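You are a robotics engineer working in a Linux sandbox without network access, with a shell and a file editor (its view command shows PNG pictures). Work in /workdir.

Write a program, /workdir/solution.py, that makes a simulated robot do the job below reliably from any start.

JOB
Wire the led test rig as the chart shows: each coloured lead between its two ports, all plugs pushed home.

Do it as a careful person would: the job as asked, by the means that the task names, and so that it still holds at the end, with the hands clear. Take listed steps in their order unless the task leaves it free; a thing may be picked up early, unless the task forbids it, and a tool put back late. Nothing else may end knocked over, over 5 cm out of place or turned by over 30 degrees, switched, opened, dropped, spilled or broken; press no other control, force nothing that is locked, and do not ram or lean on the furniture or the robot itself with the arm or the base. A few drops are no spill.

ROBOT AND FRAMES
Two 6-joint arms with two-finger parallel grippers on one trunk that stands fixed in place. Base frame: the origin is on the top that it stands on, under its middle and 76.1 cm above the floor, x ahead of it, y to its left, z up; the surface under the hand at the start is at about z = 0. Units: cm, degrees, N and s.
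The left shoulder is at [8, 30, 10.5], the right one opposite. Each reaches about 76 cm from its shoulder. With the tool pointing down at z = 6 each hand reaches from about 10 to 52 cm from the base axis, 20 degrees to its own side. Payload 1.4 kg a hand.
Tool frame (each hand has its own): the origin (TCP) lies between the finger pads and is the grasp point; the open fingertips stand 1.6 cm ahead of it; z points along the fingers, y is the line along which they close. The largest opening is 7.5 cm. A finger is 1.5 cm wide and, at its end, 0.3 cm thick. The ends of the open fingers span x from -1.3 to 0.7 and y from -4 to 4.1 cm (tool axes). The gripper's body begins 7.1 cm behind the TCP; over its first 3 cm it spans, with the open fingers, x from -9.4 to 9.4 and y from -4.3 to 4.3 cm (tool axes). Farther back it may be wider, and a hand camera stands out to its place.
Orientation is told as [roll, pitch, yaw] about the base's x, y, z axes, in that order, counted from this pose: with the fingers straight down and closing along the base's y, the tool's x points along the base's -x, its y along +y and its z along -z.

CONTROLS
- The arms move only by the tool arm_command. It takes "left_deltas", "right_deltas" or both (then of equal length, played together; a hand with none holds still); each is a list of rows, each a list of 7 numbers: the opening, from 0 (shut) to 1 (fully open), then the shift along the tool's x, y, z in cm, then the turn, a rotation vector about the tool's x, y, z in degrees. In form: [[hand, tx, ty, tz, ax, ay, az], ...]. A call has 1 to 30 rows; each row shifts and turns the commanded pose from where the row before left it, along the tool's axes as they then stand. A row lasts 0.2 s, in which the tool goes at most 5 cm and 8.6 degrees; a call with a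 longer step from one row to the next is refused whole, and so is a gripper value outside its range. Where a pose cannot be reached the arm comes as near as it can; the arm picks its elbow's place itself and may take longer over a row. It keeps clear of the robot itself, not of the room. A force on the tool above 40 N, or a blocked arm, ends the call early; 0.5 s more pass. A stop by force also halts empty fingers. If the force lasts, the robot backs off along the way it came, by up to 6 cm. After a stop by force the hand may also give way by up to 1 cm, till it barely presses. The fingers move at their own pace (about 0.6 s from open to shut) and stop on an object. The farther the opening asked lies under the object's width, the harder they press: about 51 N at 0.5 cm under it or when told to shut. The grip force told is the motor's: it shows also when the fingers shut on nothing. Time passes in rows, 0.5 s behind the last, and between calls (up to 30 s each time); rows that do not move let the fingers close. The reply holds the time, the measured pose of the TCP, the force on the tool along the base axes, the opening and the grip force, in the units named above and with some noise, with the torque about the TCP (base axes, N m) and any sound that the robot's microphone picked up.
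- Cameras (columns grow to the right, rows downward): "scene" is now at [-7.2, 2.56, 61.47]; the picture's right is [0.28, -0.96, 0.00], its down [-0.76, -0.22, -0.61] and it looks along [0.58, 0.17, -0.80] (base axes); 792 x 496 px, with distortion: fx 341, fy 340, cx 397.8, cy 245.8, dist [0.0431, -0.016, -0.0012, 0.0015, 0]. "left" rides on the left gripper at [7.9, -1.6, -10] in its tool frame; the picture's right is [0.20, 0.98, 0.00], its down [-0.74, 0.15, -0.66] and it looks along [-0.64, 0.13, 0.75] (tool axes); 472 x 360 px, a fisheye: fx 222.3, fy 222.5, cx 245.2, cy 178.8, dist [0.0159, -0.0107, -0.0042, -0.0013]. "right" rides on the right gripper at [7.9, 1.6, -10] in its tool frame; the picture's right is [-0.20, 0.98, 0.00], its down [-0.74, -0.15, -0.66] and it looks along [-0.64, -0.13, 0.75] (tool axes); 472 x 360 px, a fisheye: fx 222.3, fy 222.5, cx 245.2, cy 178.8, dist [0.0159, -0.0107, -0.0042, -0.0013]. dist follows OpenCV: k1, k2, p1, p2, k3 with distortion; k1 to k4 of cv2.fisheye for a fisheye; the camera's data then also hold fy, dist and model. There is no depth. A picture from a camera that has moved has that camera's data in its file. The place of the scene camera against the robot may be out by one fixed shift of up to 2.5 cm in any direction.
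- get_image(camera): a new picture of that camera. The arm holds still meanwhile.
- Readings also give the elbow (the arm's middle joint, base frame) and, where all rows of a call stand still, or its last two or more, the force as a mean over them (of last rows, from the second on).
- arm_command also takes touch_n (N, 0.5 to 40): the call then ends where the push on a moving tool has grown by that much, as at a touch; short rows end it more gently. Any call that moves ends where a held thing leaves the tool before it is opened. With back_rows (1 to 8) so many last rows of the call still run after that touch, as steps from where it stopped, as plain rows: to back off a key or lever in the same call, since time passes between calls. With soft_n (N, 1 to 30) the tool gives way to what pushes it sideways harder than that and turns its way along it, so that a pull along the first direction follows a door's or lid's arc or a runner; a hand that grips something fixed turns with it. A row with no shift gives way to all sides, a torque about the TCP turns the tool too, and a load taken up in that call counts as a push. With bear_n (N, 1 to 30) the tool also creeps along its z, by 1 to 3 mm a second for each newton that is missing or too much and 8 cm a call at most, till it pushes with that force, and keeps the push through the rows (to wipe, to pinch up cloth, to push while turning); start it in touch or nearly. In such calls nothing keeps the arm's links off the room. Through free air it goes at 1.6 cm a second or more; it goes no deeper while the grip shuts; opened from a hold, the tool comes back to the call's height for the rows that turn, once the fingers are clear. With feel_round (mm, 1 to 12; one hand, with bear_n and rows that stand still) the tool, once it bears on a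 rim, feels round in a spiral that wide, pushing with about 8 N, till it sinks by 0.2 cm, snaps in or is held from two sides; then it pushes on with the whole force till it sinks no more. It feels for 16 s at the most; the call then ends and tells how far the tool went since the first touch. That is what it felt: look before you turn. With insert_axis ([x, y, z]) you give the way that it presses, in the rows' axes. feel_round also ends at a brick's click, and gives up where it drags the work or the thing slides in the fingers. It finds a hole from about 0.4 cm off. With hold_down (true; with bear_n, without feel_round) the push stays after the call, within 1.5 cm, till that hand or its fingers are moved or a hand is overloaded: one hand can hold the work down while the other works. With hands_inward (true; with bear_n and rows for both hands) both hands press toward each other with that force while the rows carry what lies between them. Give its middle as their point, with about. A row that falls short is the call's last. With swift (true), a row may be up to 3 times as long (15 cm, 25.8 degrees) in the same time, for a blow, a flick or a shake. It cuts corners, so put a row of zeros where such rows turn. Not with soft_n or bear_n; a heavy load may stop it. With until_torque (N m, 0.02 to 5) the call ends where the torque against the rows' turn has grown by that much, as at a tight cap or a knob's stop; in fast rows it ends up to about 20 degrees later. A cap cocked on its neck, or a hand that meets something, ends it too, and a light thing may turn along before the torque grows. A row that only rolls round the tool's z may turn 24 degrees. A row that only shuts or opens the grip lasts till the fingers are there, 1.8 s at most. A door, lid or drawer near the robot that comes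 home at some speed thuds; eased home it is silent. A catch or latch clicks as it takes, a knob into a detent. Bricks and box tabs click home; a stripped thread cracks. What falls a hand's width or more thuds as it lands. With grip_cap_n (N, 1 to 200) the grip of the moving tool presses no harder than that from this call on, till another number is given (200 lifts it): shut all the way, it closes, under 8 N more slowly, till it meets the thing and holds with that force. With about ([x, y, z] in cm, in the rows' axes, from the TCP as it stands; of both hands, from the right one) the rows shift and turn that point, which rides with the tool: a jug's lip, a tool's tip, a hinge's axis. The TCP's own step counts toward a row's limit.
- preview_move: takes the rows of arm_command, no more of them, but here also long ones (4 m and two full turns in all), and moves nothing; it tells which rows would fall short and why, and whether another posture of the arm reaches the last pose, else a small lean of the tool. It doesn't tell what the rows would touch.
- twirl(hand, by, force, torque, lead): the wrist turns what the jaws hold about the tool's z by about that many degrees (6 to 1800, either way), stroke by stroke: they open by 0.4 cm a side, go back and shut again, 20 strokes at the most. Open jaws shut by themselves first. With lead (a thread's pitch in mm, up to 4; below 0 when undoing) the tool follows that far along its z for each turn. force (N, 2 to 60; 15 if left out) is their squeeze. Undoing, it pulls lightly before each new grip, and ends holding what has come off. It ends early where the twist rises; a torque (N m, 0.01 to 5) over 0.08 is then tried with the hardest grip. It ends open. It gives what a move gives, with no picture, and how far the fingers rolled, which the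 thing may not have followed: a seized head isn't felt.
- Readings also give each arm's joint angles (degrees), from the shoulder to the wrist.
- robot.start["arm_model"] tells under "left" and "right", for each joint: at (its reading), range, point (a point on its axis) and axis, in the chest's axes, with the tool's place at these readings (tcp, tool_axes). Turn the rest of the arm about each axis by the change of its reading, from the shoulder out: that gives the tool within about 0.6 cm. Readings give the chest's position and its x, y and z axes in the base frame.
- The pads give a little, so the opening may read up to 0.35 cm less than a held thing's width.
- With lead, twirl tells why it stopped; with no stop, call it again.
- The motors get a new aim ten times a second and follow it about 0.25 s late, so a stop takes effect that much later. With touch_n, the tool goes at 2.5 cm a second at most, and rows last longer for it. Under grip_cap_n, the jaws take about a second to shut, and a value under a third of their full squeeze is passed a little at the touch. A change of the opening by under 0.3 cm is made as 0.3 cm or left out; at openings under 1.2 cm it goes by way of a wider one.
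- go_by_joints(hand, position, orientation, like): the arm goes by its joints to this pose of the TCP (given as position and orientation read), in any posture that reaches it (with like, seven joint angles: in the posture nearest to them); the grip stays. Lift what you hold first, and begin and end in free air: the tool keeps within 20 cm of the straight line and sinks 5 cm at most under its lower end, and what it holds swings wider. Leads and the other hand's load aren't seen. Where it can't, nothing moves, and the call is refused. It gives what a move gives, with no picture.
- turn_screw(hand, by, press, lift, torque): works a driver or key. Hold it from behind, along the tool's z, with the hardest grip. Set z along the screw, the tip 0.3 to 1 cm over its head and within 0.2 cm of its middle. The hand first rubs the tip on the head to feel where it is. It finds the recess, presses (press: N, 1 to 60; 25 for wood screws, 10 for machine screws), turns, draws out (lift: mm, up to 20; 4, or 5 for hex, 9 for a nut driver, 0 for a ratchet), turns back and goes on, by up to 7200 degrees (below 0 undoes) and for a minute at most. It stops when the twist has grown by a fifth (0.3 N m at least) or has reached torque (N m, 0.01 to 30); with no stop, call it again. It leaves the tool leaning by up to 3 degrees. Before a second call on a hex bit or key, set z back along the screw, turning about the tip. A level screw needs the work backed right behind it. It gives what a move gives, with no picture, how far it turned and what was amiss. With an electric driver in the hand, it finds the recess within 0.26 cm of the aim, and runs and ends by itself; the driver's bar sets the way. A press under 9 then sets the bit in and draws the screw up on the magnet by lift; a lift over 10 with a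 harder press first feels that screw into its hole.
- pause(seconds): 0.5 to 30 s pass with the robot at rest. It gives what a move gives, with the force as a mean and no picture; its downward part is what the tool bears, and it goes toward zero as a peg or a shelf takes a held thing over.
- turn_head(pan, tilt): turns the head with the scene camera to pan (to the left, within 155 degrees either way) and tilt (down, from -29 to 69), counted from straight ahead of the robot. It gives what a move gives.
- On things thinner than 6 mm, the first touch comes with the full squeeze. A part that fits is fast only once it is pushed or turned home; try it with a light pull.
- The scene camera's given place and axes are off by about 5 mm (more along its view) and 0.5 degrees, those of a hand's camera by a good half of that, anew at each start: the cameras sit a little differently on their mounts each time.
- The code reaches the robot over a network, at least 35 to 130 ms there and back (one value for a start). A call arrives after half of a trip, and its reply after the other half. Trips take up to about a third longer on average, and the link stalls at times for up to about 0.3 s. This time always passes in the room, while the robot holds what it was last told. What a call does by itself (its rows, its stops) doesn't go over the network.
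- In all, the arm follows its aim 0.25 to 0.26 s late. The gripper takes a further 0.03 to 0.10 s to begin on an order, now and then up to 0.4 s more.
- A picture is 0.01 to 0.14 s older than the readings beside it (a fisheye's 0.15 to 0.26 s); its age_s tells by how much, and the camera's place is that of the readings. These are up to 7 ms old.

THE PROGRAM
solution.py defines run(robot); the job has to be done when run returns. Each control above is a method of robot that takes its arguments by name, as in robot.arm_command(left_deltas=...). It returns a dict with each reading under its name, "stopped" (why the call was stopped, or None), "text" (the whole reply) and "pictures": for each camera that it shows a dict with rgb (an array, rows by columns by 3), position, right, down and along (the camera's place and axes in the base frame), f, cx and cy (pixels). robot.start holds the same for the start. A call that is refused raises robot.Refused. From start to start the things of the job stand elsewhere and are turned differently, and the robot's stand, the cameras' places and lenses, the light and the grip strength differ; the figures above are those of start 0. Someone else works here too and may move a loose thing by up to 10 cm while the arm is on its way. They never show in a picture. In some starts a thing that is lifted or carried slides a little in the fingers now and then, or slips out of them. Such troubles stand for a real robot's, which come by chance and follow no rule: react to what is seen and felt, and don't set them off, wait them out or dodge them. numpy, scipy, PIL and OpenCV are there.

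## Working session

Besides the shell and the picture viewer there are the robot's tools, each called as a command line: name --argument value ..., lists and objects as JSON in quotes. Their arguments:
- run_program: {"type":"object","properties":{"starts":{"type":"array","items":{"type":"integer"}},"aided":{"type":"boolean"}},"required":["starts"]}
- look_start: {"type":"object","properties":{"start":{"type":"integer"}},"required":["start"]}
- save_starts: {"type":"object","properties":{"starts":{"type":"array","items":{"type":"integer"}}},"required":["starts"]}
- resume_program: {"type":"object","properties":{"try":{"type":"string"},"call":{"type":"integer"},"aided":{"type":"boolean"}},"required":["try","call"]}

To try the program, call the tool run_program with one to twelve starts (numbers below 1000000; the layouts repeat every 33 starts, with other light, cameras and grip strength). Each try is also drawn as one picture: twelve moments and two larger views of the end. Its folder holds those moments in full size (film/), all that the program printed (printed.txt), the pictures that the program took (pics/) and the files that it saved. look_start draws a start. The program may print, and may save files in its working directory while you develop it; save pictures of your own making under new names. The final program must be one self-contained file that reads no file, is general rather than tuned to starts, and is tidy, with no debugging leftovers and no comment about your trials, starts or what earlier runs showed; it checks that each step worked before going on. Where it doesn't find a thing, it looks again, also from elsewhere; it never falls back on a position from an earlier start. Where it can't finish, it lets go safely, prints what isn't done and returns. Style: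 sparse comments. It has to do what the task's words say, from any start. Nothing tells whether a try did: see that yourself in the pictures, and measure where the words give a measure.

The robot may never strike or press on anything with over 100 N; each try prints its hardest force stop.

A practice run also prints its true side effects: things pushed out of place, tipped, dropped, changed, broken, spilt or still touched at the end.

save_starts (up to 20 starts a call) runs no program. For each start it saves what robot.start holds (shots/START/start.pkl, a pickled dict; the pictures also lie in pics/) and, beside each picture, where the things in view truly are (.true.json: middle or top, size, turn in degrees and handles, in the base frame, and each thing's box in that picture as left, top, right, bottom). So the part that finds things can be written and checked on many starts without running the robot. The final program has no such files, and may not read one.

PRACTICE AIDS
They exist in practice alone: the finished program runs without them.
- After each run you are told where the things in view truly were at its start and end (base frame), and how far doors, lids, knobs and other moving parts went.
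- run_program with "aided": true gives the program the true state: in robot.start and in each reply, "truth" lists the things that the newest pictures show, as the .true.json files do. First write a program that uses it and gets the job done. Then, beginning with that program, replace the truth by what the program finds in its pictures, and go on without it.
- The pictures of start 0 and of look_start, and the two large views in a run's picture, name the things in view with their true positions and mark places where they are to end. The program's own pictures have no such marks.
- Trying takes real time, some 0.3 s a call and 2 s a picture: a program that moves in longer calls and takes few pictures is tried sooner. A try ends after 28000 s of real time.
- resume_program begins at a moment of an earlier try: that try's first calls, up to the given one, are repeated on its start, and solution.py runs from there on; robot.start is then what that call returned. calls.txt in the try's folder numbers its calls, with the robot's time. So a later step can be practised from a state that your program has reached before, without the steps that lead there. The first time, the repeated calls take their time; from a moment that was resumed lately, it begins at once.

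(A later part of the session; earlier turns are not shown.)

```bash
cd /workdir && cat src/60_job.py src/55_plan.py
```

```text
class Lost(Exception):
    """The rig or its chart can't be made out."""


class Job:
    CLEAR, FAINT, CROWDED = 0.8, 0.4, 0.4
    TRIES, PRESSES = 18, 8

    def __init__(self, robot):
        self.robot, self.face = Link(robot), Face()
        self.arms, self.hands = [Arm(self.robot, side) for side in ("left", "right")], []
        self.filled, self.home, self.short, self.tried, self.doubtful = set(), set(), set(), set(), []
        self.tries, self.fetches, self.missed, self.presses, self.checks = (collections.Counter() for _ in range(5))
        self.failed, self.tugged, self.unseen, self.rested = [], [], [], []
        self.chart, self.colours, self.rears, self.pops, self.last_port = {}, {}, {}, 0, 0

    def picture(self):
        return Camera(self.robot.get_image(camera="scene")["pictures"]["scene"])

    def locate(self):
        """The rig's frame, the scene camera's pose in it, and the chart."""
        for pan, tilt in ((0, 50), (12, 45), (-12, 45), (0, 40), (0, 55)):
            self.robot.turn_head(pan=pan, tilt=tilt)
            camera = self.picture()
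            rig, clear = find_rig(camera)
            if clear > 3:
                camera = camera.at(inv(rig) @ camera.T)
                camera = self.face.align(camera, camera.T, np.array([1.5, 1.5, 1.5, 0.4, 0.4, 0.4]))[0]
                chart = read_chart(View(camera))
                if chart:
                    return rig, camera.T, chart
        raise Lost("the row of ports or the chart was not made out")

    def survey_view(self, hand, y):
        """A picture of the boxes from about this place along them, with its true pose."""
        spread = np.array([1.5, 1.2, 1.2, 3.5, 3, 3])
        poses = [frame([x, y + aside, z], turn([0, pitch, 0]))
                 for x, aside, z, pitch in ((-8, 0, 12.5, -20), (-6, 1, 12.5, -15), (-5, -1, 12.5, -12), (-4.5, 0, 13.5, -4))]
        for pose in sorted(poses, key=lambda pose: hand.reaches(pose) < 0):
            hand.travel(pose)
            guess = hand.snap()
            camera, marks = self.face.align(search_ports(guess, spread), guess.T, spread, reaches=(0.6, 0.4, 0.3))
            note("survey", y, marks)
            if marks >= 5:
                return camera, hand.arm.q
        raise Lost(f"the {hand.arm.side} hand's camera did not find the ports")

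    def survey(self):
        for arm in self.arms:
            arm.move(tool_frame([39, arm.sign * 29.5, 16], 8), tool_frame([34, arm.sign * 30, 18], 20), parked(arm, 11))
            arm.sync()
        rig, self.eye, self.chart = self.locate()
        self.colours = {port: colour for colour, ports in self.chart.items() for port in ports}
        self.hands, cameras = [Fitter(arm, rig, self.face, self.filled) for arm in self.arms], []
        for hand in self.hands:
            views = [self.survey_view(hand, hand.arm.sign * y) for y in (8, 25)]
            hand.seat([camera for camera, _ in views])
            for camera, q in views:
                hand.correct(camera, q)
                cameras.append(camera)
            hand.park()
        self.face.learn(cameras)

    @staticmethod
    def near(places, colour, point, within=1.5):
        return sum(other == colour and np.linalg.norm(place[:2] - point[:2]) < within for other, place in places)

    def free(self, colour):
        return sorted(set(self.chart[colour]) - self.filled)

    def candidates(self, view, colour):
        """What may be this lead's loose plugs, each with how clearly it shows, the clearest first."""
        anchors = PORTS[[port for port in self.chart[colour] if port in self.filled]]
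        found = [(clear - 0.25 * self.near(self.unseen, colour, plug), plug) for plug, clear in view.find_plugs(colour)
                 if not any(hand.hides(view.eye, plug[:3]) for hand in self.hands)
                 and np.all(cdist(anchors, plug[None, :3]) < CABLE + 4)]
        found.sort(key=lambda f: -f[0])
        note("loose", colour, *[np.r_[p[[0, 1, 3]], c] for c, p in found[:3]], cam=view.camera)
        return found[:len(self.free(colour))]

    def search(self, colour, found):
        """Looks for a plug of this lead with a hand's camera, from along the row of boxes, first where one may lie."""
        likely = found[0][1][1] if found and found[0][0] > self.FAINT else PORT_Y[list(self.chart[colour])].mean()
        for y in np.clip(likely + np.array([0, 12, -12, 24, -24]), -36, 36)[:3 if self.tries[colour] < 6 else None]:
            pose = frame([-11, y, 13], turn([0, 15, 0]))
            hand = max(self.hands, key=lambda hand: hand.reaches(pose))
            hand.travel(pose)
            view = View(hand.look())
            hand.park()
            found = found + [(clear, plug) for clear, plug in self.candidates(view, colour) if abs(plug[1] - y) < 12]
            clear, plug = max(found, key=lambda f: f[0], default=(0, None))
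            note("search", colour, y, clear)
            if clear > self.CLEAR:
                break
        return plug if clear > self.FAINT else None

    def choose(self, view):
        """The next lead's colour, the plug to take, its port, and whether that plug shows or only its cable does.

        A lead is finished before another is begun."""
        left = [colour for colour in self.chart if self.free(colour) and self.tries[colour] < self.TRIES]
        if not left:
            return None
        turns = min(self.tries[colour] // 6 for colour in left)
        found = {colour: self.candidates(view, colour) for colour in left if self.tries[colour] // 6 == turns}
        ends = {colour: [plug for clear, plug in found[colour] if clear > self.CLEAR] for colour in found}
        begun = [colour for colour in ends if len(self.free(colour)) == 1]
        if not begun:
            traced = {colour: view.far_end(colour, plugs[0]) for colour, plugs in ends.items() if len(plugs) == 1 and not turns}
            whole = {colour: plugs for colour, plugs in ends.items() if len(plugs) == 2}
            whole.update((colour, ends[colour] + [end]) for colour, end in traced.items() if end is not None)
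            if whole:
                colour, plug, port = plan(self.chart, whole, [other for other in self.chart if not self.free(other)], self.reachable)
                note("traced", *traced, "->", colour, plug is traced.get(colour))
                return colour, plug, port, plug is not traced.get(colour)
        colour = (begun or list(ends))[0]
        plug = ends[colour][0] if ends[colour] else self.search(colour, found[colour])
        shows = plug is not None
        if begun and not shows:
            plug = view.far_end(colour, view.behind(*self.filled.intersection(self.chart[colour])))
            note("search", colour, "by cable", plug)
        return colour, plug, min(self.free(colour), key=lambda port: abs(PORT_Y[port] - plug[1]) if shows else 0), shows

    def hand_for(self, low, *goals):
        """The hand that best reaches down to this pose and on to the goals, if there is room for it."""
        if clearance(low, self.filled) < 0.3:
            return None
        ease = [hand.reaches(low, raised(low, 10), *goals) for hand in self.hands]
        return self.hands[int(np.argmax(ease))] if max(ease) > 3 else None

    def reachable(self, plug, port):
        return self.hand_for(over(plug), over(seated(port))) is not None

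    def spot_for(self, hand, end, piece, length, skew, port):
        """The cost and the hand's pose at the best place to which it can draw the plug, best one with the port in reach."""
        best = (np.inf, None)
        for cost, spot, there in sorted(end.spots(piece, length), key=lambda spot: spot[0]):
            if cost >= best[0]:
                break
            low = over(there, 0, flip(skew))
            if clearance(low, self.filled) > 0.3 and hand.reaches(low) > 3:
                best = min(best, (cost + 0.5 * (not self.reachable(spot, port)), low), key=lambda way: way[0])
        return best

    def grasps(self, end, first, last):
        """The ways to take a lead, the best first; a piece that was tugged in vain counts for less."""
        return sorted((cost + 0.6 * self.near(self.tugged, end.colour, end.path[i]), i, skew) for cost, i, skew in end.grasps(first, last))

    def way_to_fetch(self, end, port):
        best, tried = (np.inf, None), set()
        for cost, i, skew in self.grasps(end, 0, 13 if end.anchors else None):
            length, piece = i * STEP, end.path[i]
            hand = cost < best[0] and (length, flip(skew)) not in tried and self.hand_for(over(piece, 0, skew))
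            if hand:
                tried.add((length, flip(skew)))
                more, low = self.spot_for(hand, end, piece, length, skew, port)
                cost += end.entry(hand, piece, skew)[0] + more
                best = min(best, (cost, (hand, piece, length, skew, low)), key=lambda way: way[0])
        note("cost", best[0])
        return best[1]

    def way_to_untangle(self, end):
        """A lead that is caught round another is drawn backward along itself, by a piece beyond the crossing."""
        best = (np.inf, None)
        for (cost, i, skew), far in itertools.product(self.grasps(end, 10, 21), (15, 12, 9)):
            piece, there = end.path[i], end.drawn(i, far)
            low, gain = over(there, 0, flip(skew)), (piece - there)[:3] @ plug_axis(piece)
            cost += 0.15 * (15 - gain) + end.overhead(np.linspace(piece[:3], there[:3], 20))[0].max()
            hand = gain > 5 and cost < best[0] and clearance(low, self.filled) > 0.3 and self.hand_for(over(piece, 0, skew), low)
            if hand:
                best = min(best, (cost + end.entry(hand, piece, skew)[0], (hand, piece, i * STEP, skew, low)), key=lambda way: way[0])
        note("cost", best[0], "untangle")
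        return best[1]

    def way_to_wire(self, end, port):
        """The cost of taking the plug as it lies, with the hand and the skew for that."""
        hands = {skew: self.hand_for(over(end.plug, 0, skew), over(seated(port))) for skew in (0, 20, -20)}
        cost, hand, skew = min(((end.crowd(end.plug, skew) + 0.3 * end.entry(hand, end.plug, skew)[0] + abs(skew) / 200
                                 + 0.15 * self.missed[port, skew], hand, skew)
                                for skew, hand in hands.items() if hand), key=lambda way: way[0], default=(np.inf, None, 0))
        return cost + 0.25 * self.near(self.failed, end.colour, end.plug), hand, skew

    def fetch(self, end, hand, piece, length, skew, low):
        """Draws a plug into the open, by its body or by a free piece of its cable."""
        note("tug", end.colour, end.plug, apply(low, GRIP), length, skew, end.crowd(end.plug), path=end.path)
        self.tugged.append((end.colour, piece))
        self.fetches[end.colour] += 1
        seen = (hand.sight_cable if length else hand.sight_plug)(end.colour, piece, skew, end.entry(hand, piece, skew)[1])
        if seen is None:
            self.unseen.append((end.colour, end.plug))
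        elif (hand.take_cable if length else hand.take_plug)(seen, skew):
            if hand.carry([raised(hand.pose, 1) @ frame(hand.within_reach([-1.5 if abs(skew) < 90 else 0, 0, 0]))]):
                hand.put(low)
        hand.leave()

    def wire(self, end, hand, skew, port):
        """Takes the plug up, out the way that the fingers came in, and sets it into the port."""
        note("wire", end.colour, end.plug, end.crowd(end.plug, skew), port)
        self.failed.append((end.colour, end.plug))
        self.fetches[end.colour], entry = 0, end.entry(hand, end.plug, skew)[1]
        plug = hand.sight_plug(end.colour, end.plug, skew, entry)
        if plug is None:
            self.unseen.append((end.colour, end.plug))
        elif hand.take_plug(plug, skew):
            ahead = end.crowd(np.r_[along_plug(plug[None], [2])[0, 0], plug[3:]]) > self.CROWDED
            out = hand.within_reach(entry - [3.5 if ahead else 2.3, 0, 0])
            way = [hand.pose @ frame(step) for step in (out * [0.5, 0.5, 0] + [0, 0, 0.4], out + [0, 0, 1.3], out + [0, 0, 6.5])]
            if hand.carry(way, hand.at_port(port, -2, z=3.5), hand.at_port(port, -2, z=0.3)):
                home, inside = hand.insert(port)
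                self.record(port, home, inside, hand.cramped)
                self.tried.add(port)
                if not inside:
                    self.lay_down(hand, end.view, port)
            elif hand.holds():
                hand.go(raised(hand.pose, way[-1][2, 3] - hand.pose[2, 3]), *way[::-1], pace=2)
        else:
            self.missed[port, skew] += 1
        hand.leave()

    def lay_down(self, hand, view, port):
        """Backs away from the port with the plug and lays it on a free place near it."""
        if hand.holds():
            hand.go(frame([-4.5, 0, 0]) @ hand.pose, pace=1)
            plug = flat(seated(port)) - [6, 0, 0, 0, 0]
            low = self.spot_for(hand, LooseEnd(view, self.colours[port], plug, self.chart, self.filled), plug, 0, 0, port)[1]
            hand.put(over(plug) if low is None else low)

    def record(self, port, home, inside, cramped):
        if not inside or port in self.short:
            self.rears.pop(port, None)
        for ports, member in ((self.home, home), (self.filled, inside), (self.short, home and cramped)):
            (ports.add if member else ports.discard)(port)
        for places in [self.rested] + home * [self.failed, self.tugged, self.unseen]:
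            places[:] = [place for place in places if place[0] != self.colours[port]]

    def press(self, view, port, gently=False):
        """Pushes a plug home with a new grip; one that still won't go is drawn out again."""
        note("press", self.colours[port], port)
        hand, was_home = max(self.hands, key=lambda hand: hand.reaches(over(seated(port)))), port in self.home
        self.presses[port] += 1
        home, inside = hand.press(port, gently), hand.holds()
        if was_home and (home or not inside):
            self.pops = min(self.pops + 1, self.robot.sounds.count("pop"))
        stuck = inside and not (home or was_home) and self.presses[port] % 2 == 0
        self.record(port, inside and (home or was_home), inside and not stuck, hand.cramped)
        if stuck:
            self.tried.add(port)
            self.lay_down(hand, view, port)
        hand.leave()

    def moved(self, view, port):
        """Whether a plug that has snapped in may be short, no longer shows, or shows farther out than it did at first."""
        rear = view.rear(self.colours[port], port)
        (mm, _), share = match(self.rears.setdefault(port, rear)[7:-7], rear)
        return port in self.short or view.in_port(self.colours[port], port) < 0.3 or (mm > 1 and share > 0.85)

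    def suspect(self, view):
        """A port whose plug isn't known to be home: it hasn't snapped in, or a plug was heard popping out."""
        note("shown", np.array([view.in_port(self.colours[port], port) for port in range(14)]), sorted(self.filled), cam=view.camera)
        shown = {port: view.in_port(colour, port) for port, colour in self.colours.items()}
        self.filled.update(port for port in self.tried if shown[port] > 0.55)
        self.tried.clear()
        pops = self.robot.sounds.count("pop")
        if pops <= self.pops:
            self.doubtful = []
        elif not self.doubtful:
            self.doubtful = sorted(self.home, key=lambda port: (shown[port] > 0.48, abs(port - self.last_port)))
        if len(self.doubtful) == 1:
            self.pops = pops
        if self.doubtful:
            return self.doubtful.pop(0)
        return min((port for port in self.filled - self.home if self.presses[port] < self.PRESSES), default=None)

    def attempt(self, view, colour, plug, port, shows):
        """Wires the plug if it lies free, else draws it into the open, as also one that shows only by its cable.

        A plug that keeps coming to rest in the same place is taken to be caught."""
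        self.tries[colour] += 1 if plug is not None else 3
        if plug is None:
            return
        self.rested.append((colour, plug))
        self.last_port = port
        if self.near(self.rested, colour, plug, 2.5) % 3 == 0:
            end = LooseEnd(view, colour, plug, self.chart, self.filled, 30)
            way = self.way_to_untangle(end)
            if way:
                return self.fetch(end, *way)
        end = LooseEnd(view, colour, plug, self.chart, self.filled)
        cost, hand, skew = self.way_to_wire(end, port) if shows else (np.inf, None, 0)
        way = None if hand and (cost < self.CROWDED or self.fetches[colour] >= 2) else self.way_to_fetch(end, port)
        if way:
            self.fetch(end, *way)
        elif hand:
            self.wire(end, hand, skew, port)
        else:
            note("search", colour, "no way", plug)
            self.unseen += 2 * [(colour, plug)]

    def step(self):
        """Looks at the table and does the next thing; tells whether there was any."""
        view = View(self.picture().at(self.eye))
        moved = [port for port in self.home if self.moved(view, port) and self.checks[port] < 2]
        port = self.suspect(view)
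        if port is not None:
            self.press(view, port)
            return True
        if moved:
            self.checks[moved[0]] += 1
            self.press(view, moved[0], gently=self.checks[moved[0]] == 1)
            return True
        choice = self.choose(view)
        if choice is None:
            return False
        self.attempt(view, *choice)
        return True

    def work(self):
        for _ in range(4):
            try:
                while self.step():
                    note("filled", len(self.filled), self.robot.sounds.count("pop"))
                    pass
                return
            except self.robot.Refused as refusal:
                print("A move was refused:", refusal)
                for hand in self.hands:
                    hand.leave()


def run(robot):
    job = Job(robot)
    try:
        job.survey()
        job.work()
    except (Lost, robot.Refused) as trouble:
        print("Stopped:", trouble)
        for arm in job.arms:
            arm.grip(OPENING)
    for port in sorted(set(job.colours) - job.home):
        print(f"Not done: the {job.colours[port]} lead is not home in port {port + 1} from the left.")
    if not job.chart:
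        print("Not done: no lead is wired.")
    if len(job.home) == len(PORTS):
        print("All plugs are home.")


def course(first, second):
    """Where a lead between these plugs comes to lie, seen from above."""
    plugs = np.array([first, second])
    a, d = along_plug(plugs, [-2.3])[:, 0, :2]
    b, c = [a, d] - plug_axis(plugs)[:, :2] * np.sqrt(max(CABLE ** 2 - (a - d) @ (a - d), 1)) / 1.65
    t = np.linspace(0, 1, 30)[:, None]
    return np.vstack([first[:2], (1 - t) ** 3 * a + 3 * t * (1 - t) * ((1 - t) * b + t * c) + t ** 3 * d, second[:2]])


def cover(curve, plug, width=2.0):
    """How likely a cable along the curve is to be in the way of fingers that take the plug."""
    return np.exp(-cdist(curve, along_plug(plug[None], [-1.5, -0.5, 0.5])[0, :, :2], "sqeuclidean").min() / width ** 2)


def snare(curve, plug, port):
    """How likely a plug taken from inside a hanging lead to a port outside it is to pull that lead tight round itself."""
    left, right = curve[[0, -1], 1]
    inside = cv2.pointPolygonTest(np.float32(curve), (min(plug[0], -2), plug[1]), False) > 0
    return 2 * ((left - right) / CABLE) ** 4 if inside and not right < PORT_Y[port] < left else 0


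def landing(first, second, port):
    """Where the second plug of a lead is drawn to when the first is put into this port, and how likely it is to tangle."""
    side = np.sign(second[1] - first[1])
    away, ahead, heading = side * (first[1] - PORT_Y[port]), -FRONT - first[0], side * second[3]
    drag = np.array([[-1.2, -0.48, -0.62, -0.09], [0.6, -0.28, 0.13, 0.03], [-15, 4.7, 4, 0.65]])
    x, aside, turned = drag @ [1, min(away, 7), ahead, heading]
    y = PORT_Y[port] + side * min(side * (second[1] - PORT_Y[port]) + aside, 18)
    return np.array([min(x, -TIP), y, BODY, side * np.clip(turned, -40, 90), 0]), np.clip((-away - 2.5) / 2.5, 0, 1.5)


def plan(chart, loose, wired, reachable):
    """The colour, plug and port to begin with, in the order of the loose leads that buries the fewest plugs."""
    hanging = {colour: course(*map(seated, ports)) for colour, ports in chart.items()}
    lying = {colour: course(*ends) for colour, ends in loose.items()}
    ways = {colour: [] for colour in loose}
    for colour, ends in loose.items():
        for (first, second), (port, last) in itertools.product(itertools.permutations(ends), itertools.permutations(chart[colour])):
            drawn, tangle = landing(first, second, port)
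            crossed = (second[1] - first[1]) * (PORT_Y[last] - PORT_Y[port]) < 0
            own = (tangle + cover(course(seated(port), drawn)[:12], drawn) + 0.3 * crossed + 0.2 * (drawn[3] / 60) ** 2
                   + 0.5 * (not reachable(first, port)) + 0.4 * (not reachable(drawn, last)))
            hook = abs(PORT_Y[last] - PORT_Y[port]) / 60
            after = {other: 0.7 * (cover(curve, first) + cover(curve, drawn)) + hook * (cdist(curve, lying[colour]).min() < 1)
                     + 0.6 * cover(curve[[0, 1, -2, -1]], drawn) + snare(curve, first, port) + snare(curve, drawn, last)
                     for other, curve in hanging.items()}
            before = {other: cover(curve, first, 1.5) + 0.4 * cover(curve, drawn) for other, curve in lying.items() if other != colour}
            ways[colour].append((own, after, before, first, port))

    @functools.lru_cache(None)
    def best(done):
        return min(((own + sum(after[other] for other in done) + sum(before[other] for other in set(before) - done)
                     + best(done | {colour})[0], (colour, first, port))
                    for colour in loose if colour not in done for own, after, before, first, port in ways[colour]),
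                   key=lambda way: way[0], default=(0, None))
    note("plan", best(frozenset(wired))[0])
    return best(frozenset(wired))[1]


class LooseEnd:
    """A plug on the table, its cable as far as that shows, and what lies and hangs round them."""

    FOOT = np.array(list(itertools.product(np.linspace(-1.2, 0.2, 5), np.linspace(-1.15, 1.15, 7), [-0.2])))
    SHAFT = np.array(list(itertools.product(np.linspace(-3.2, 0.6, 9), (-0.5, 0, 0.5), [0])))

    def __init__(self, view, colour, plug, chart, filled, steps=16):
        self.view, self.colour, self.plug, self.filled = view, colour, plug, filled
        paths = [view.trace(colour, plug + [0, 0, 0, turned, 0], steps) for turned in (0, 30, -30)]
        self.path = paths[0] if len(paths[0]) > 8 else max(paths, key=len)
        self.anchors = [along_plug(seated(port)[None], [BACK])[0, 0] for port in chart[colour] if port in filled]
        loose = {other for other, ports in chart.items() if not filled.issuperset(ports)} - {colour if self.anchors else None}
        self.lying = view.things(loose, (colour, self.path))
        self.hanging = view.things({other for other, ports in chart.items() if filled.intersection(ports)}, (colour, self.path))

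    def overhead(self, points):
        """How clearly a cable from a port shows over each of these places, and how high it hangs there."""
        x, y = points[:, 0], points[:, 1]
        z = np.clip(4.9 + 0.25 * x, 0.3, PORT_Z)
        shown = np.max([self.view.camera.sample(np.c_[x, y, z * share], self.hanging) for share in (0.85, 1.1)], 0)
        behind = (np.abs(y[:, None] - PORT_Y[list(self.filled)]) < 0.6).any(1) & (x > -6)
        return np.minimum(np.maximum(shown, behind), 0.6), z

    def crowd(self, piece, skew=0):
        """How clearly something else shows on the table where the fingers would stand."""
        foot = apply(plug_frame(piece + [0, 0, 0, skew, 0]), self.FOOT)
        shown, z = self.overhead(foot)
        return min(max(self.view.camera.sample(foot, self.lying).max(), (shown * (z < 2)).max()), 0.6)

    def entry(self, hand, piece, skew):
        """The cost and the place, in the hand's axes, at which the fingers can come down past the hanging cables."""
        best = (0.6, np.zeros(3))
        for back, aside in itertools.product((0, 1.5, 3, 5), (0, 1, -1, 2, -2, 3, -3)):
            cost, offset = 0.025 * back + 0.05 * abs(aside), np.array([-back, aside, 0])
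            if cost < best[0]:
                shown, z = self.overhead(apply(plug_frame(piece + [0, 0, 0, skew, 0]), self.SHAFT + offset))
                cost += (shown * (z >= 2)).max()
                low = over(piece, LOW, skew) @ frame(offset)
                if cost < best[0] and clearance(low, self.filled) > 0.3 and hand.reaches(low) > 0:
                    best = (cost, offset)
        return best

    def grasps(self, first, last):
        """Each way to take the lead by one of these pieces, the plug being piece 0: its cost, the piece's number and the skew."""
        for i, piece in list(enumerate(self.path))[first:last]:
            faint = 0 if i == 0 else max(0.25 - self.view.ridge(self.colour, piece[None])[0], 0)
            for skew in (0, 20, -20, 180, 160, -160) if i == 0 else (0, 25, -25, 45, -45, 180, 145, -145) * (i > 2):
                askew = abs(abs(skew) - flip(skew)) / 150 + flip(skew) / 400
                yield 2 * self.crowd(piece, skew) + 3 * faint + 0.03 * i + askew, i, skew

    def drawn(self, i, far):
        """This piece of the cable drawn so far backward, or as near to there as the lead's other end lets it."""
        place = self.path[i, :3] - far * plug_axis(self.path[i])
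        for anchor in self.anchors:
            way = (place - anchor) * [1, 1, 0]
            place = place - unit(way) * max(np.linalg.norm(way) - (CABLE - i * STEP - 3), 0)
        return np.r_[np.clip(place[0], -24, -8), place[1:], self.path[i, 3:]]

    def spring(self, spot):
        """How far a plug laid here would spring away: a lead with one end in a port rests with the other splayed beside it."""
        if not self.anchors:
            return abs(spot[3]) / 100 + max(spot[0] + 8, 0) / 4
        aside, back = spot[1] - self.anchors[0][1], -3.5 - spot[0]
        crossed = aside * (self.plug[1] - self.anchors[0][1]) < -2 * abs(aside)
        return max(4.5 + 0.7 * back - abs(aside), 0) / 6 + abs(np.sign(aside) * min(7 * back, 60) - spot[3]) / 200 + 0.5 * crossed

    def spots(self, piece, length):
        """Each place to draw the plug to by this piece of its lead: its cost, the plug there and the piece there."""
        chord = unit(self.plug[:3] - piece[:3]) if length else plug_axis(piece)
        headings = (0, 35, -35, 85, -85) if length < 4 else piece[3:4]
        for x, y, heading in itertools.product(np.arange(-12, 8, 1.5), range(-10, 11), headings):
            move = np.array([x, y, 0.0])
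            there, ahead = np.r_[piece[:3] + move, heading, 0], move @ chord
            aside = move - ahead * chord
            if length < 4:
                spot = np.r_[there[:3] + length * plug_axis(there), heading, 0]
            else:
                spot = self.plug + np.r_[ahead * chord + aside * np.exp(-length / 10), 0, 0]
            slack = min([CABLE - length - np.linalg.norm(there[:3] - anchor) for anchor in self.anchors], default=CABLE)
            if -21 < spot[0] < -5 and np.linalg.norm(spot[:2] - self.plug[:2]) > 2.5 and slack > 2:
                crossing = self.overhead(np.linspace(piece[:3], there[:3], 20))[0].max()
                roof = self.overhead(apply(plug_frame(spot), self.SHAFT))[0].max()
                effort = 0.02 * abs(ahead) + 0.015 * (1 + length / 4) * (np.linalg.norm(aside) + 2 * max(ahead, 0))
                yield 2 * self.crowd(spot) + 0.6 * (crossing + roof) + effort + self.spring(spot), spot, there
```

```bash
cd /workdir && cat src/52_fitter.py src/40_plug.py
```

```text
GRIP = np.array([1.05, 0, -1.08])
LOW = 2.2


def parked(arm, middle):
    """Out of the scene camera's way, yet clear of the wall beside a bench whose middle is at this y."""
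    return tool_frame([27, max(arm.sign * 36.5, middle + 11 - BENCH_SIDE), 18], TILT)


def over(plug, height=0.0, skew=0):
    """The hand's pose for taking a plug or a piece of cable, so much higher and turned against it."""
    return frame(plug[:3] + [0, 0, height], turn([0, 0, plug[3] + skew])) @ frame(-GRIP)


def flip(skew):
    """Shutting fingers turn what they take into line with them, one way round or the other."""
    return 180 * (abs(skew) > 90)


def raised(pose, height):
    return frame([0, 0, height]) @ pose


class Fitter(Hand):
    """A hand that takes plugs up and sets them into ports; held is the plug's frame in the hand."""

    FREE = np.array([0.3, 0.06, 0.1, 2.0, 1.5, 1.5])
    TOUCHING = np.array([0.08, 0.06, 0.08, 2.0, 1.5, 1.5])
    PUSHES = ((6, 0), (12, 0), (16, 0), (16, 4), (16, 8), (16, -4), (16, -8), (24, -4), (24, 0), (24, 5), (30, 0))
    HOME = 1.4
    SNAG = 14
    PINCH, PROBE = 0.15, 0.5
    held, misses, cramped = frame(GRIP), 0, False

    @property
    def detour(self):
        """Up and ahead, away from the arm's own foot."""
        return frame([max(34 - self.arm.pose[0, 3], 0), 0, 5]) @ self.pose

    def park(self):
        arm, middle = self.arm, self.rig[1, 3]
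        arm.travel(parked(arm, middle), middle)
        if arm.stopped:
            self.go(self.detour)
            arm.travel(parked(arm, middle), middle)
        arm.grip(self.PINCH)
        note("parks", arm.width, arm.squeeze)
        arm.sync()

    def leave(self):
        """Lets go, rises and parks."""
        if self.arm.opening < OPENING:
            self.arm.grip(OPENING)
        here = self.pose
        back = 1.5 * (here[0, 3] > -7)
        self.go(here @ frame([-back / 3, 0, 2.5]), raised(here, max(13.5 - here[2, 3], 3)) @ frame([-back, 0, 0]), pace=2)
        if self.arm.stopped:
            self.go(self.detour)
        self.park()

    def within_reach(self, step):
        """As much of this step from where the hand stands as the arm has room for."""
        step = np.array(step)
        return next((share * step for share in (1, 0.6, 0.3) if self.reaches(self.pose @ frame(share * step)) > 0), 0 * step)

    def bear(self, point, force):
        """From now on this point of the hand presses with this force."""
        self.arm.load = self.arm.strain(apply(self.LEVEL, point), self.rig[:3, :3] @ force)

    @property
    def headroom(self):
        """How high the shut fingers keep over a thing: higher after misses, lest they shove it aside as they open."""
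        return LOW + 0.3 * min(self.misses, 2)

    def hover(self, thing, skew, entry):
        """A look at the thing from above the place where the fingers will come down."""
        self.travel(over(thing, 11, skew) @ frame(entry))
        self.go(over(thing, 6, skew) @ frame(entry))
        return View(self.look())

    def descend(self, thing, skew, entry):
        """Goes down at the entry and in under the hanging cables; shut fingers let none in between them."""
        low = over(thing, self.headroom, skew)
        self.go(*[low @ frame(entry + [0, 0, z]) for z in (4, -0.3) if entry.any()], low, pace=2)

    def sight_plug(self, colour, plug, skew, entry):
        """Brings the hand down over the plug and measures how it lies."""
        view = self.hover(plug, skew, entry)
        plug, clear = view.fit_plug(colour, plug, np.array([0.6, 0.6, 0, 6, 8]))
        note("pick", colour, 6, plug, clear, self.marks, skew, entry, cam=view.camera, plug=plug)
        if clear > 0.12:
            self.descend(flat(plug), skew, entry)
            view = View(self.look())
            plug, clear = view.fit_plug(colour, plug, np.array([0.15, 0.3, 0, 3, 4]))
            note("pick", colour, 2, plug, clear, self.marks, skew, cam=view.camera, plug=plug)
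        return flat(plug) if clear > 0.12 else None

    def sight_cable(self, colour, piece, skew, entry):
        view = self.hover(piece, skew, entry)
        piece, clear = view.fit_cable(colour, piece)
        note("cable", colour, piece, clear, self.marks, skew, entry, cam=view.camera)
        if clear < 0.1:
            return None
        self.descend(piece, skew, entry)
        return piece

    def straddle(self, plug, skew, height):
        """Opens the fingers just above the thing and lowers them on both sides of it."""
        above = over(plug, self.headroom - 0.4, skew)
        self.go(above, pace=2)
        self.arm.settle(self.reading(above), np.zeros(3), np.array([0.3, 0.12, 0.2, 3, 3, 2]), 2)
        self.arm.grip(OPENING)
        self.go(over(plug, height, skew), pace=0.7)

    def measure_hold(self, plug, skew=0):
        """The fingers have set the plug's side and heading; its place along them and its rise are as it lay."""
        self.look()
        held = inv(self.pose) @ plug_frame(plug)
        rise = np.degrees(np.arcsin((held[:3, :3] @ turn([0, 0, skew]))[2, 0]))
        self.held = frame(held[:3, 3] * [1, 0, 1], turn([0, -rise, 0]) @ turn([0, 0, flip(skew)]))
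        note("shut", np.r_[self.held[:3, 3], rise], self.arm.width, self.arm.stopped, self.arm.force, self.arm.squeeze, cam=self.cam, mount=self.mount)

    def holds(self):
        return self.arm.opening == 0 and 1.0 < self.arm.width < 1.3

    def clamp(self):
        """The fingers shut fully only on a plug's body; a cable would be crushed onto a fingertip."""
        if self.arm.width > 1.05:
            self.arm.grip(0)

    def take_plug(self, plug, skew):
        """The cable often props a plug up: it is pressed flat in a light grip before it is held fast."""
        self.straddle(plug, skew, 0.3)
        self.arm.grip(self.PROBE, squeeze=3)
        note("light", self.arm.width, self.arm.squeeze, self.pose[2, 3])
        self.bear(GRIP, [0, 0, -9])
        self.arm.glide(self.arm.aims([self.reading(over(plug, -0.1, skew))], 3)[-1], 9)
        note("flat", self.arm.width, self.arm.force, self.pose[2, 3])
        self.clamp()
        self.measure_hold(plug, skew)
        self.held[2, 3] = min(self.held[2, 3], GRIP[2])  # as high as it can sit with the fingertips on the table
        self.arm.ease()
        self.misses = 0 if self.holds() else self.misses + 1
        return self.holds()

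    def take_cable(self, piece, skew):
        self.straddle(piece, skew, -0.3)
        self.arm.grip(self.PINCH)
        note("pinch", self.arm.width, self.arm.squeeze)
        return self.arm.squeeze > 3 and self.arm.width < 0.65

    def carry(self, way_out, *poses):
        """Goes round where the arm is in its own way, and stops where the lead catches on something."""
        self.go(*way_out, *poses, pace=2.5, touch_n=self.SNAG)
        if self.arm.hemmed:
            note("hemmed")
            self.go(self.detour, *poses, pace=2.5, touch_n=self.SNAG)
        note("carry", self.arm.stopped, self.arm.width, self.arm.force)
        return not self.arm.stopped

    def put(self, low):
        return self.carry([], raised(low, max(self.pose[2, 3] - low[2, 3], 1.2)), low)

    def at_port(self, port, depth, y=0.0, z=0.0):
        """The hand's pose with the pin's tip so deep in the port and so far off its middle."""
        return frame(PORTS[port] + [depth - TIP, y, z]) @ inv(self.held)

    @property
    def tip(self):
        return apply(self.held, [TIP, 0, 0])

    def miss(self, port):
        return apply(self.pose, self.tip) - PORTS[port]

    def aim(self, port, start):
        if self.arm.adrift:
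            self.arm.sync()
        self.look(port)
        self.go(self.at_port(port, *start), pace=1)
        for _ in range(2):
            self.look(port)
            self.say("aim", port, cam=self.cam, mount=self.mount)
            if np.all(np.abs(self.miss(port) - start) < [0.4, 0.12, 0.2]):
                break
            self.arm.settle(self.reading(self.at_port(port, *start)), apply(self.LEVEL, self.tip), self.FREE, 2)

    def feel(self, port, aside, span, drift):
        """Sets the pin lightly on the ring above the hole and strokes down, allowing for its drift on the way to the ring.

        Tells whether it caught in the hole, and how far from where it was meant to it touched."""
        arm, start = self.arm, [aside, span] - drift * [0.5, 0.7]
        self.aim(port, (-0.8, *start))
        self.go(self.at_port(port, 0.3, *start), pace=0.3)
        lag, caught = arm.lag.copy(), False
        self.bear(self.tip, [3, 0, 0])
        arm.play([arm.q + arm.lead(0)] * 2)
        self.look(port)
        self.say("touch", port, cam=self.cam, mount=self.mount)
        touch = now = self.miss(port)
        for _ in range(3):
            if now[2] < span - 0.35 or abs(now[1] - aside) > 0.25:
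                arm.trim(self.reading(self.at_port(port, now[0], aside, span)), apply(self.LEVEL, self.tip), self.TOUCHING)
                now = self.miss(port)
                self.say("raise", port)
        for z in np.arange(span - 0.1, -span - 0.35, -0.2):
            arm.trim(self.reading(self.at_port(port, now[0], aside, z)), apply(self.LEVEL, self.tip), self.TOUCHING)
            now = self.miss(port)
            self.say("stroke%.2f" % z, port)
            caught = z < 0 and (now[0] > touch[0] + 0.2 or now[2] > z + 0.3)
            if caught:
                break
        arm.lag, arm.load = lag, np.zeros(6)
        note("felt", caught, start)
        return caught, np.clip(touch - [0, *start], -1.3, 1.3)

    def push(self, port, least, pushes=PUSHES):
        """Pushes along the port's axis till the plug snaps home, unless it goes less far than least.

        A plug that sits askew in the fingers jams, so it is then rocked about its tip.
        The push is cramped where the fingers come so near the box that they may have stopped it short."""
        arm, sounds, start = self.arm, self.arm.robot.sounds, self.miss(port)
        snaps, strain = sounds.count("snap"), arm.strain(apply(self.LEVEL, self.tip), self.rig[:3, 0])
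        level = self.at_port(port, self.HOME, *start[1:])
        lead = arm.aims([self.reading(level)], 3)[-1] - arm.solve(self.reading(level), arm.q)
        for force, rise in pushes:
            rest = lead + arm.solve(self.reading(level @ frame(self.tip, turn([0, -rise, 0])) @ frame(-self.tip)), arm.q)
            most = max(f for f in range(force + 1) if np.linalg.norm(gap(arm.pose, arm.forward(rest + f * strain)[0])[:3]) < 17.5)
            arm.play([rest + most * strain] * 2)
            self.say("push%d/%d" % (force, rise), port)
            went, home = self.miss(port) - start, sounds.count("snap") > snaps
            note("lead", arm.stopped, most, home)
            inside = np.abs(went[1:]).max() < 1.2 and (force != 12 or went[0] > least)
            if home or not inside:
                break
        self.cramped = self.pose[0, 3] > -1.8
        arm.ease()
        self.say("eased", port)
        return home, home or inside

    def insert(self, port):
        """Tells whether the plug is home, and whether it is in the port at all.

        A touch that comes early or late shows that the plug has slid along the fingers."""
        drift = np.zeros(3)
        for aside, span in ((0, 0.35), (0, 0.45), (0, 0.6), (0.2, 0.6), (-0.2, 0.6)):
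            caught, drift = self.feel(port, aside, span, drift[1:])
            if caught and self.holds():
                home, inside = self.push(port, 0.4)
                if inside:
                    return home, inside
            self.held = frame([-drift[0], 0, 0]) @ self.held
            self.go(frame([-1.5, 0, 0]) @ self.pose, self.at_port(port, -1.8), pace=1)
            if not self.holds():
                break
        return False, False

    def press(self, port, gently):
        """Takes hold of a plug that sits in its port and pushes it; tells whether it snapped home."""
        plug = seated(port) + [-0.4, 0, -0.15, 0, 3]
        self.travel(over(plug, 8))
        self.go(over(plug, 3))
        self.look()
        self.straddle(plug, 0, -0.2)
        self.arm.grip(self.PROBE)
        self.clamp()
        self.measure_hold(plug)
        return self.holds() and self.push(port, -1, self.PUSHES[:4 if gently else None])[0]


def plug_axis(plugs):
    """A plug, or a piece of its cable, is told as x, y, z of its middle, its heading and its rise."""
    heading, rise = np.radians(plugs[..., 3]), np.radians(plugs[..., 4])
    return np.stack([np.cos(heading) * np.cos(rise), np.sin(heading) * np.cos(rise), np.sin(rise)], -1)


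def plug_frame(plug):
    return frame(plug[:3], turn([0, 0, plug[3]]) @ turn([0, -plug[4], 0]))


def along_plug(plugs, distances):
    return plugs[:, None, :3] + np.array(distances)[:, None] * plug_axis(plugs)[:, None]


def flat(plug):
    return np.array([plug[0], plug[1], BODY, plug[3], 0])


def seated(port):
    return np.array([-FRONT, PORT_Y[port], PORT_Z, 0, 0])


def outline(eye, plugs):
    """Points round the outline of each plug's body as seen from the eye, and the outward directions there."""
    centre, axis = plugs[:, None, :3], plug_axis(plugs)[:, None]
    toward = eye - centre
    toward = toward - np.sum(toward * axis, -1, keepdims=True) * axis
    distance = np.linalg.norm(toward, axis=-1, keepdims=True)
    edge = np.arccos(np.minimum(BODY / distance, 0.95))
    front, rear, side = np.linspace(-0.75, 0.75, 6), np.array([-0.8, -0.6, -0.4, 0.4, 0.6, 0.8]), np.repeat([-1, 1], 5)
    angle = np.concatenate([edge * side[:, None], edge * front[:, None], np.pi + (np.pi - edge) * rear[:, None]], 1)
    along = np.r_[np.tile(np.linspace(BACK + 0.2, FRONT - 0.2, 5), 2), FRONT + 0 * front, BACK + 0 * rear][:, None]
    radial = np.cos(angle) * toward / distance + np.sin(angle) * np.cross(axis, toward / distance)
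    points = centre + along * axis + BODY * radial
    tangent = np.where((np.arange(len(along)) < len(side))[:, None], axis, np.cross(axis, radial))
    outward = unit(np.cross(tangent, points - eye))
    return points, outward * np.sign(np.sum(outward * (points - centre), -1, keepdims=True))


def climb(score, starts, spread, rounds=7):
    """The best place near the starts, by ever finer random steps."""
    rng = np.random.default_rng(0)
    best = np.atleast_2d(starts)
    for n in range(rounds):
        tried = np.vstack([best, best[rng.integers(len(best), size=500)] + rng.normal(size=(500, len(spread))) * spread * 0.62 ** n])
        scores = score(tried, n)
        best = tried[np.argsort(-scores)[:12]]
    return best.mean(0), scores.max()


class View:
    """A placed picture with, for each pixel, how much it looks like each lead and like the bare table."""

    def __init__(self, camera):
        self.camera, self.eye = camera, camera.T[:3, 3]
        x, y = np.meshgrid(np.arange(-25, -1, 0.5), np.arange(-36, 36, 0.5))
        table = camera.sample(np.dstack([x, y, 0 * x])).reshape(-1, 3)
        white = np.median(table[table.min(1) >= 0.7 * np.percentile(table.min(1), 99)], 0) + 1
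        hue, saturation, value = cv2.split(cv2.cvtColor(blur(camera.rgb, 0.6) / white, cv2.COLOR_RGB2HSV))
        vivid = saturation * value / (value + 0.05)
        self.bare = np.clip((0.4 - saturation) / 0.15, 0, 1) * np.clip((value - 0.35) / 0.2, 0, 1)
        self.like = {colour: np.clip(vivid / 0.6, 0, 1.2) * np.exp(-(((hue - middle + 180) % 360 - 180) / width) ** 4)
                     for colour, (middle, width) in HUES.items()}
        self.like["black"] = np.clip(np.log(0.8 / (value + 0.02)) / 1.5, 0, 1.3) * np.clip((0.6 - vivid) / 0.25, 0, 1)

    def shows(self, colour, points):
        return self.camera.sample(points, self.like[colour])

    def in_port(self, colour, port):
        return self.shows(colour, along_plug(seated(port)[None], [-0.8, -0.3, 0.2])).mean()

    def rear(self, colour, port):
        """The rear end of a plug in this port as a flat picture, a row for each mm outward."""
        x, y = np.meshgrid(np.arange(-1.1, -4.45, -0.1), np.linspace(-0.8, 0.8, 17), indexing="ij")
        return 255 * self.shows(colour, PORTS[port] + np.dstack([x, y, 0 * x]))

    def contrast(self, colour, plugs, reach):
        """How clearly the colour falls off across each point of the plugs' outlines."""
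        points, outward = outline(self.eye, plugs)
        step = outward * np.linalg.norm(points - self.eye, axis=-1, keepdims=True) * reach / self.camera.f[0]
        return self.shows(colour, points - step) - self.shows(colour, points + step)

    def ridge(self, colour, pieces):
        """How clearly a cable shows at each of these pieces."""
        points = along_plug(pieces, [-STEP / 3, STEP / 3]) * [1, 1, 0] + [0, 0, 0.25]
        across = 0.7 * np.cross(plug_axis(pieces), [0, 0, 1])[:, None]
        middle, left, right = (self.shows(colour, points + side * across).mean(1) for side in (0, 1, -1))
        return middle - (left + right) / 2

    def fit_plug(self, colour, guess, doubt):
        """The plug on the table near the guess whose outline fits best, and how well; doubt is along and across it."""
        def plugs(steps):
            moved = guess + np.c_[steps[:, :3] @ turn([0, 0, guess[3]]).T, steps[:, 3:]]
            moved[:, 2] = BODY + FRONT * np.abs(plug_axis(moved)[:, 2])
            return moved

        def score(steps, n):
            far = np.sum((steps / (doubt + 1e-9)) ** 2, 1)
            return self.contrast(colour, plugs(steps), max(3.0 * 0.7 ** n, 1.0)).mean(1) - 0.01 * far
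        step, clear = climb(score, np.zeros(5), doubt)
        return plugs(step[None])[0], clear

    def fit_cable(self, colour, guess):
        """The piece of cable beside the guess that shows best, and how clearly."""
        aside = np.linspace(-1, 1, 21)
        pieces = guess + np.outer(aside, np.r_[plug_frame(guess)[:3, 1], 0, 0])
        clear = self.ridge(colour, pieces) - 0.1 * aside ** 2
        return pieces[clear.argmax()], clear.max()

    def follow(self, colour, plug, steps):
        """The likeliest ways of a cable from this plug backward, a piece for each STEP, and their scores up to each piece."""
        paths = (flat(plug) - np.outer([0, STEP, 2 * STEP], np.r_[plug_axis(flat(plug)), 0, 0]))[None]
        scores, bends = np.zeros((1, 3)), np.linspace(-30, 30, 9)
        for _ in range(steps):
            parent, bend = np.repeat(np.arange(len(paths)), len(bends)), np.tile(bends, len(paths))
            pieces = paths[parent, -1] + np.outer(bend, [0, 0, 0, 1, 0])
            pieces[:, :3] -= STEP * unit(plug_axis(pieces) + plug_axis(paths[parent, -1]))
            fresh = (pieces[:, 0] < -1) & (np.linalg.norm(paths[parent, :-2, :2] - pieces[:, None, :2], axis=-1).min(1) > STEP)
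            total = scores[parent, -1] + np.clip(self.ridge(colour, pieces), 0, 0.4) * fresh - 0.07 - (bend / 50) ** 2
            order = np.argsort(-total)
            cells = np.rint(pieces[order] / [0.2, 0.2, 1, 10, 1])
            keep = order[np.sort(np.unique(cells, axis=0, return_index=True)[1])[:150]]
            paths = np.concatenate([paths[parent[keep]], pieces[keep, None]], 1)
            scores = np.c_[scores[parent[keep]], total[keep]]
        return paths, scores

    def trace(self, colour, plug, steps=16):
        """The lead from this plug backward, as far as it shows."""
        paths, scores = self.follow(colour, plug, steps)
        best, last = np.unravel_index(scores.argmax(), scores.shape)
        return paths[best, :max(last + 1, 3)]

    def behind(self, port):
        """The plug on the table that would show in the same place as one in this port."""
        ray = seated(port)[:3] - [1, 0, 0] - self.eye
        return np.r_[self.eye - ray * self.eye[2] / ray[2], 0, 0]

    def far_end(self, colour, plug):
        """Where the lead from this plug ends, as far as it shows, told as the plug that would lie there."""
        path = self.trace(colour, plug, 52)
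        return np.r_[path[-3, :3], path[-3, 3] % 360 - 180, 0] if len(path) * STEP > 0.7 * CABLE else None

    def find_plugs(self, colour):
        """What may be a plug of this colour on the table, the clearest first: a thick body with a cable at one end only."""
        around = np.array([[2.2 * np.cos(a), 2.2 * np.sin(a), -BODY] for a in np.radians(np.arange(0, 360, 15))])

        def score(plugs, n):
            edges = np.minimum(self.contrast(colour, plugs, max(2.0 * 0.8 ** n, 1.2)), 0.5)
            return (edges.mean(1) + 0.5 * np.min([part.mean(1) for part in np.split(edges, [5, 10, 16], 1)], 0)
                    + 0.3 * np.minimum(self.shows(colour, along_plug(plugs, [-0.8, 0, 0.8])), 0.8).mean(1))

        x, y = np.meshgrid(np.arange(-31, -0.5, 0.2), np.arange(3 - BENCH_SIDE, BENCH_SIDE - 3, 0.2))
        solid = cv2.morphologyEx(self.shows(colour, np.dstack([x, y, 0 * x + BODY])), cv2.MORPH_OPEN, np.ones((4, 4)))
        solid = blur(cv2.morphologyEx(solid, cv2.MORPH_TOPHAT, np.ones((15, 15))), 2)
        peaks = np.argwhere((solid == cv2.dilate(solid, np.ones((7, 7)))) & (solid > 0.2))
        found = []
        for i, j in sorted(peaks, key=lambda p: -solid[tuple(p)])[:30]:
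            starts = np.array([[x[i, j], y[i, j], BODY, heading, 0] for heading in range(-90, 90, 15)])
            plug, clear = climb(score, starts, np.array([0.5, 0.5, 0, 10, 0]), 5)
            ways = np.array([plug, np.r_[along_plug(plug[None], [FRONT + BACK])[0, 0], plug[3] % 360 - 180, 0]])
            cable = (np.array([self.follow(colour, way, 9)[1].max() / 9 for way in ways]) + 0.05 * plug_axis(ways)[:, 0]
                     + 0.3 * np.minimum(self.shows(colour, along_plug(ways, [-1.9, -2.4, -2.9])), 0.6).mean(1))
            plug = ways[cable.argmax()]
            clear += 0.6 * np.ptp(cable) - max(0.5 - self.camera.sample(plug[:3] + around, self.bare).mean(), 0)
            if along_plug(plug[None], [BACK, TIP])[..., 0].max() < 0.8 and abs(plug[1]) < BENCH_SIDE - 4:
                found.append((plug, clear))
        found.sort(key=lambda f: -f[1])
        spines = along_plug(np.reshape([plug for plug, _ in found], (-1, 5)), np.arange(-3, 3.1, 0.5))
        return [f for i, f in enumerate(found) if np.all(np.linalg.norm(spines[:i] - f[0][:3], axis=-1) > 0.9)]

    def things(self, colours, own=None):
        """An image of the leads of these colours; own is a colour and a traced part of its lead that is left out."""
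        image = np.zeros_like(self.bare)
        for colour in colours:
            part = cv2.morphologyEx(self.like[colour], cv2.MORPH_TOPHAT, np.ones((15, 15)))
            if own and own[0] == colour:
                scale = self.camera.f[0] / np.linalg.norm(own[1][0, :3] - self.eye)
                for line, width in ((along_plug(own[1][:1], [BACK, FRONT])[0], 2.1), (own[1][:, :3] - [0, 0, 0.4], 1.3)):
                    cv2.polylines(part, [np.int32(self.camera.pixels(line) * 8)], False, 0, int(width * scale), shift=3)
            image = np.maximum(image, part)
        return image
```

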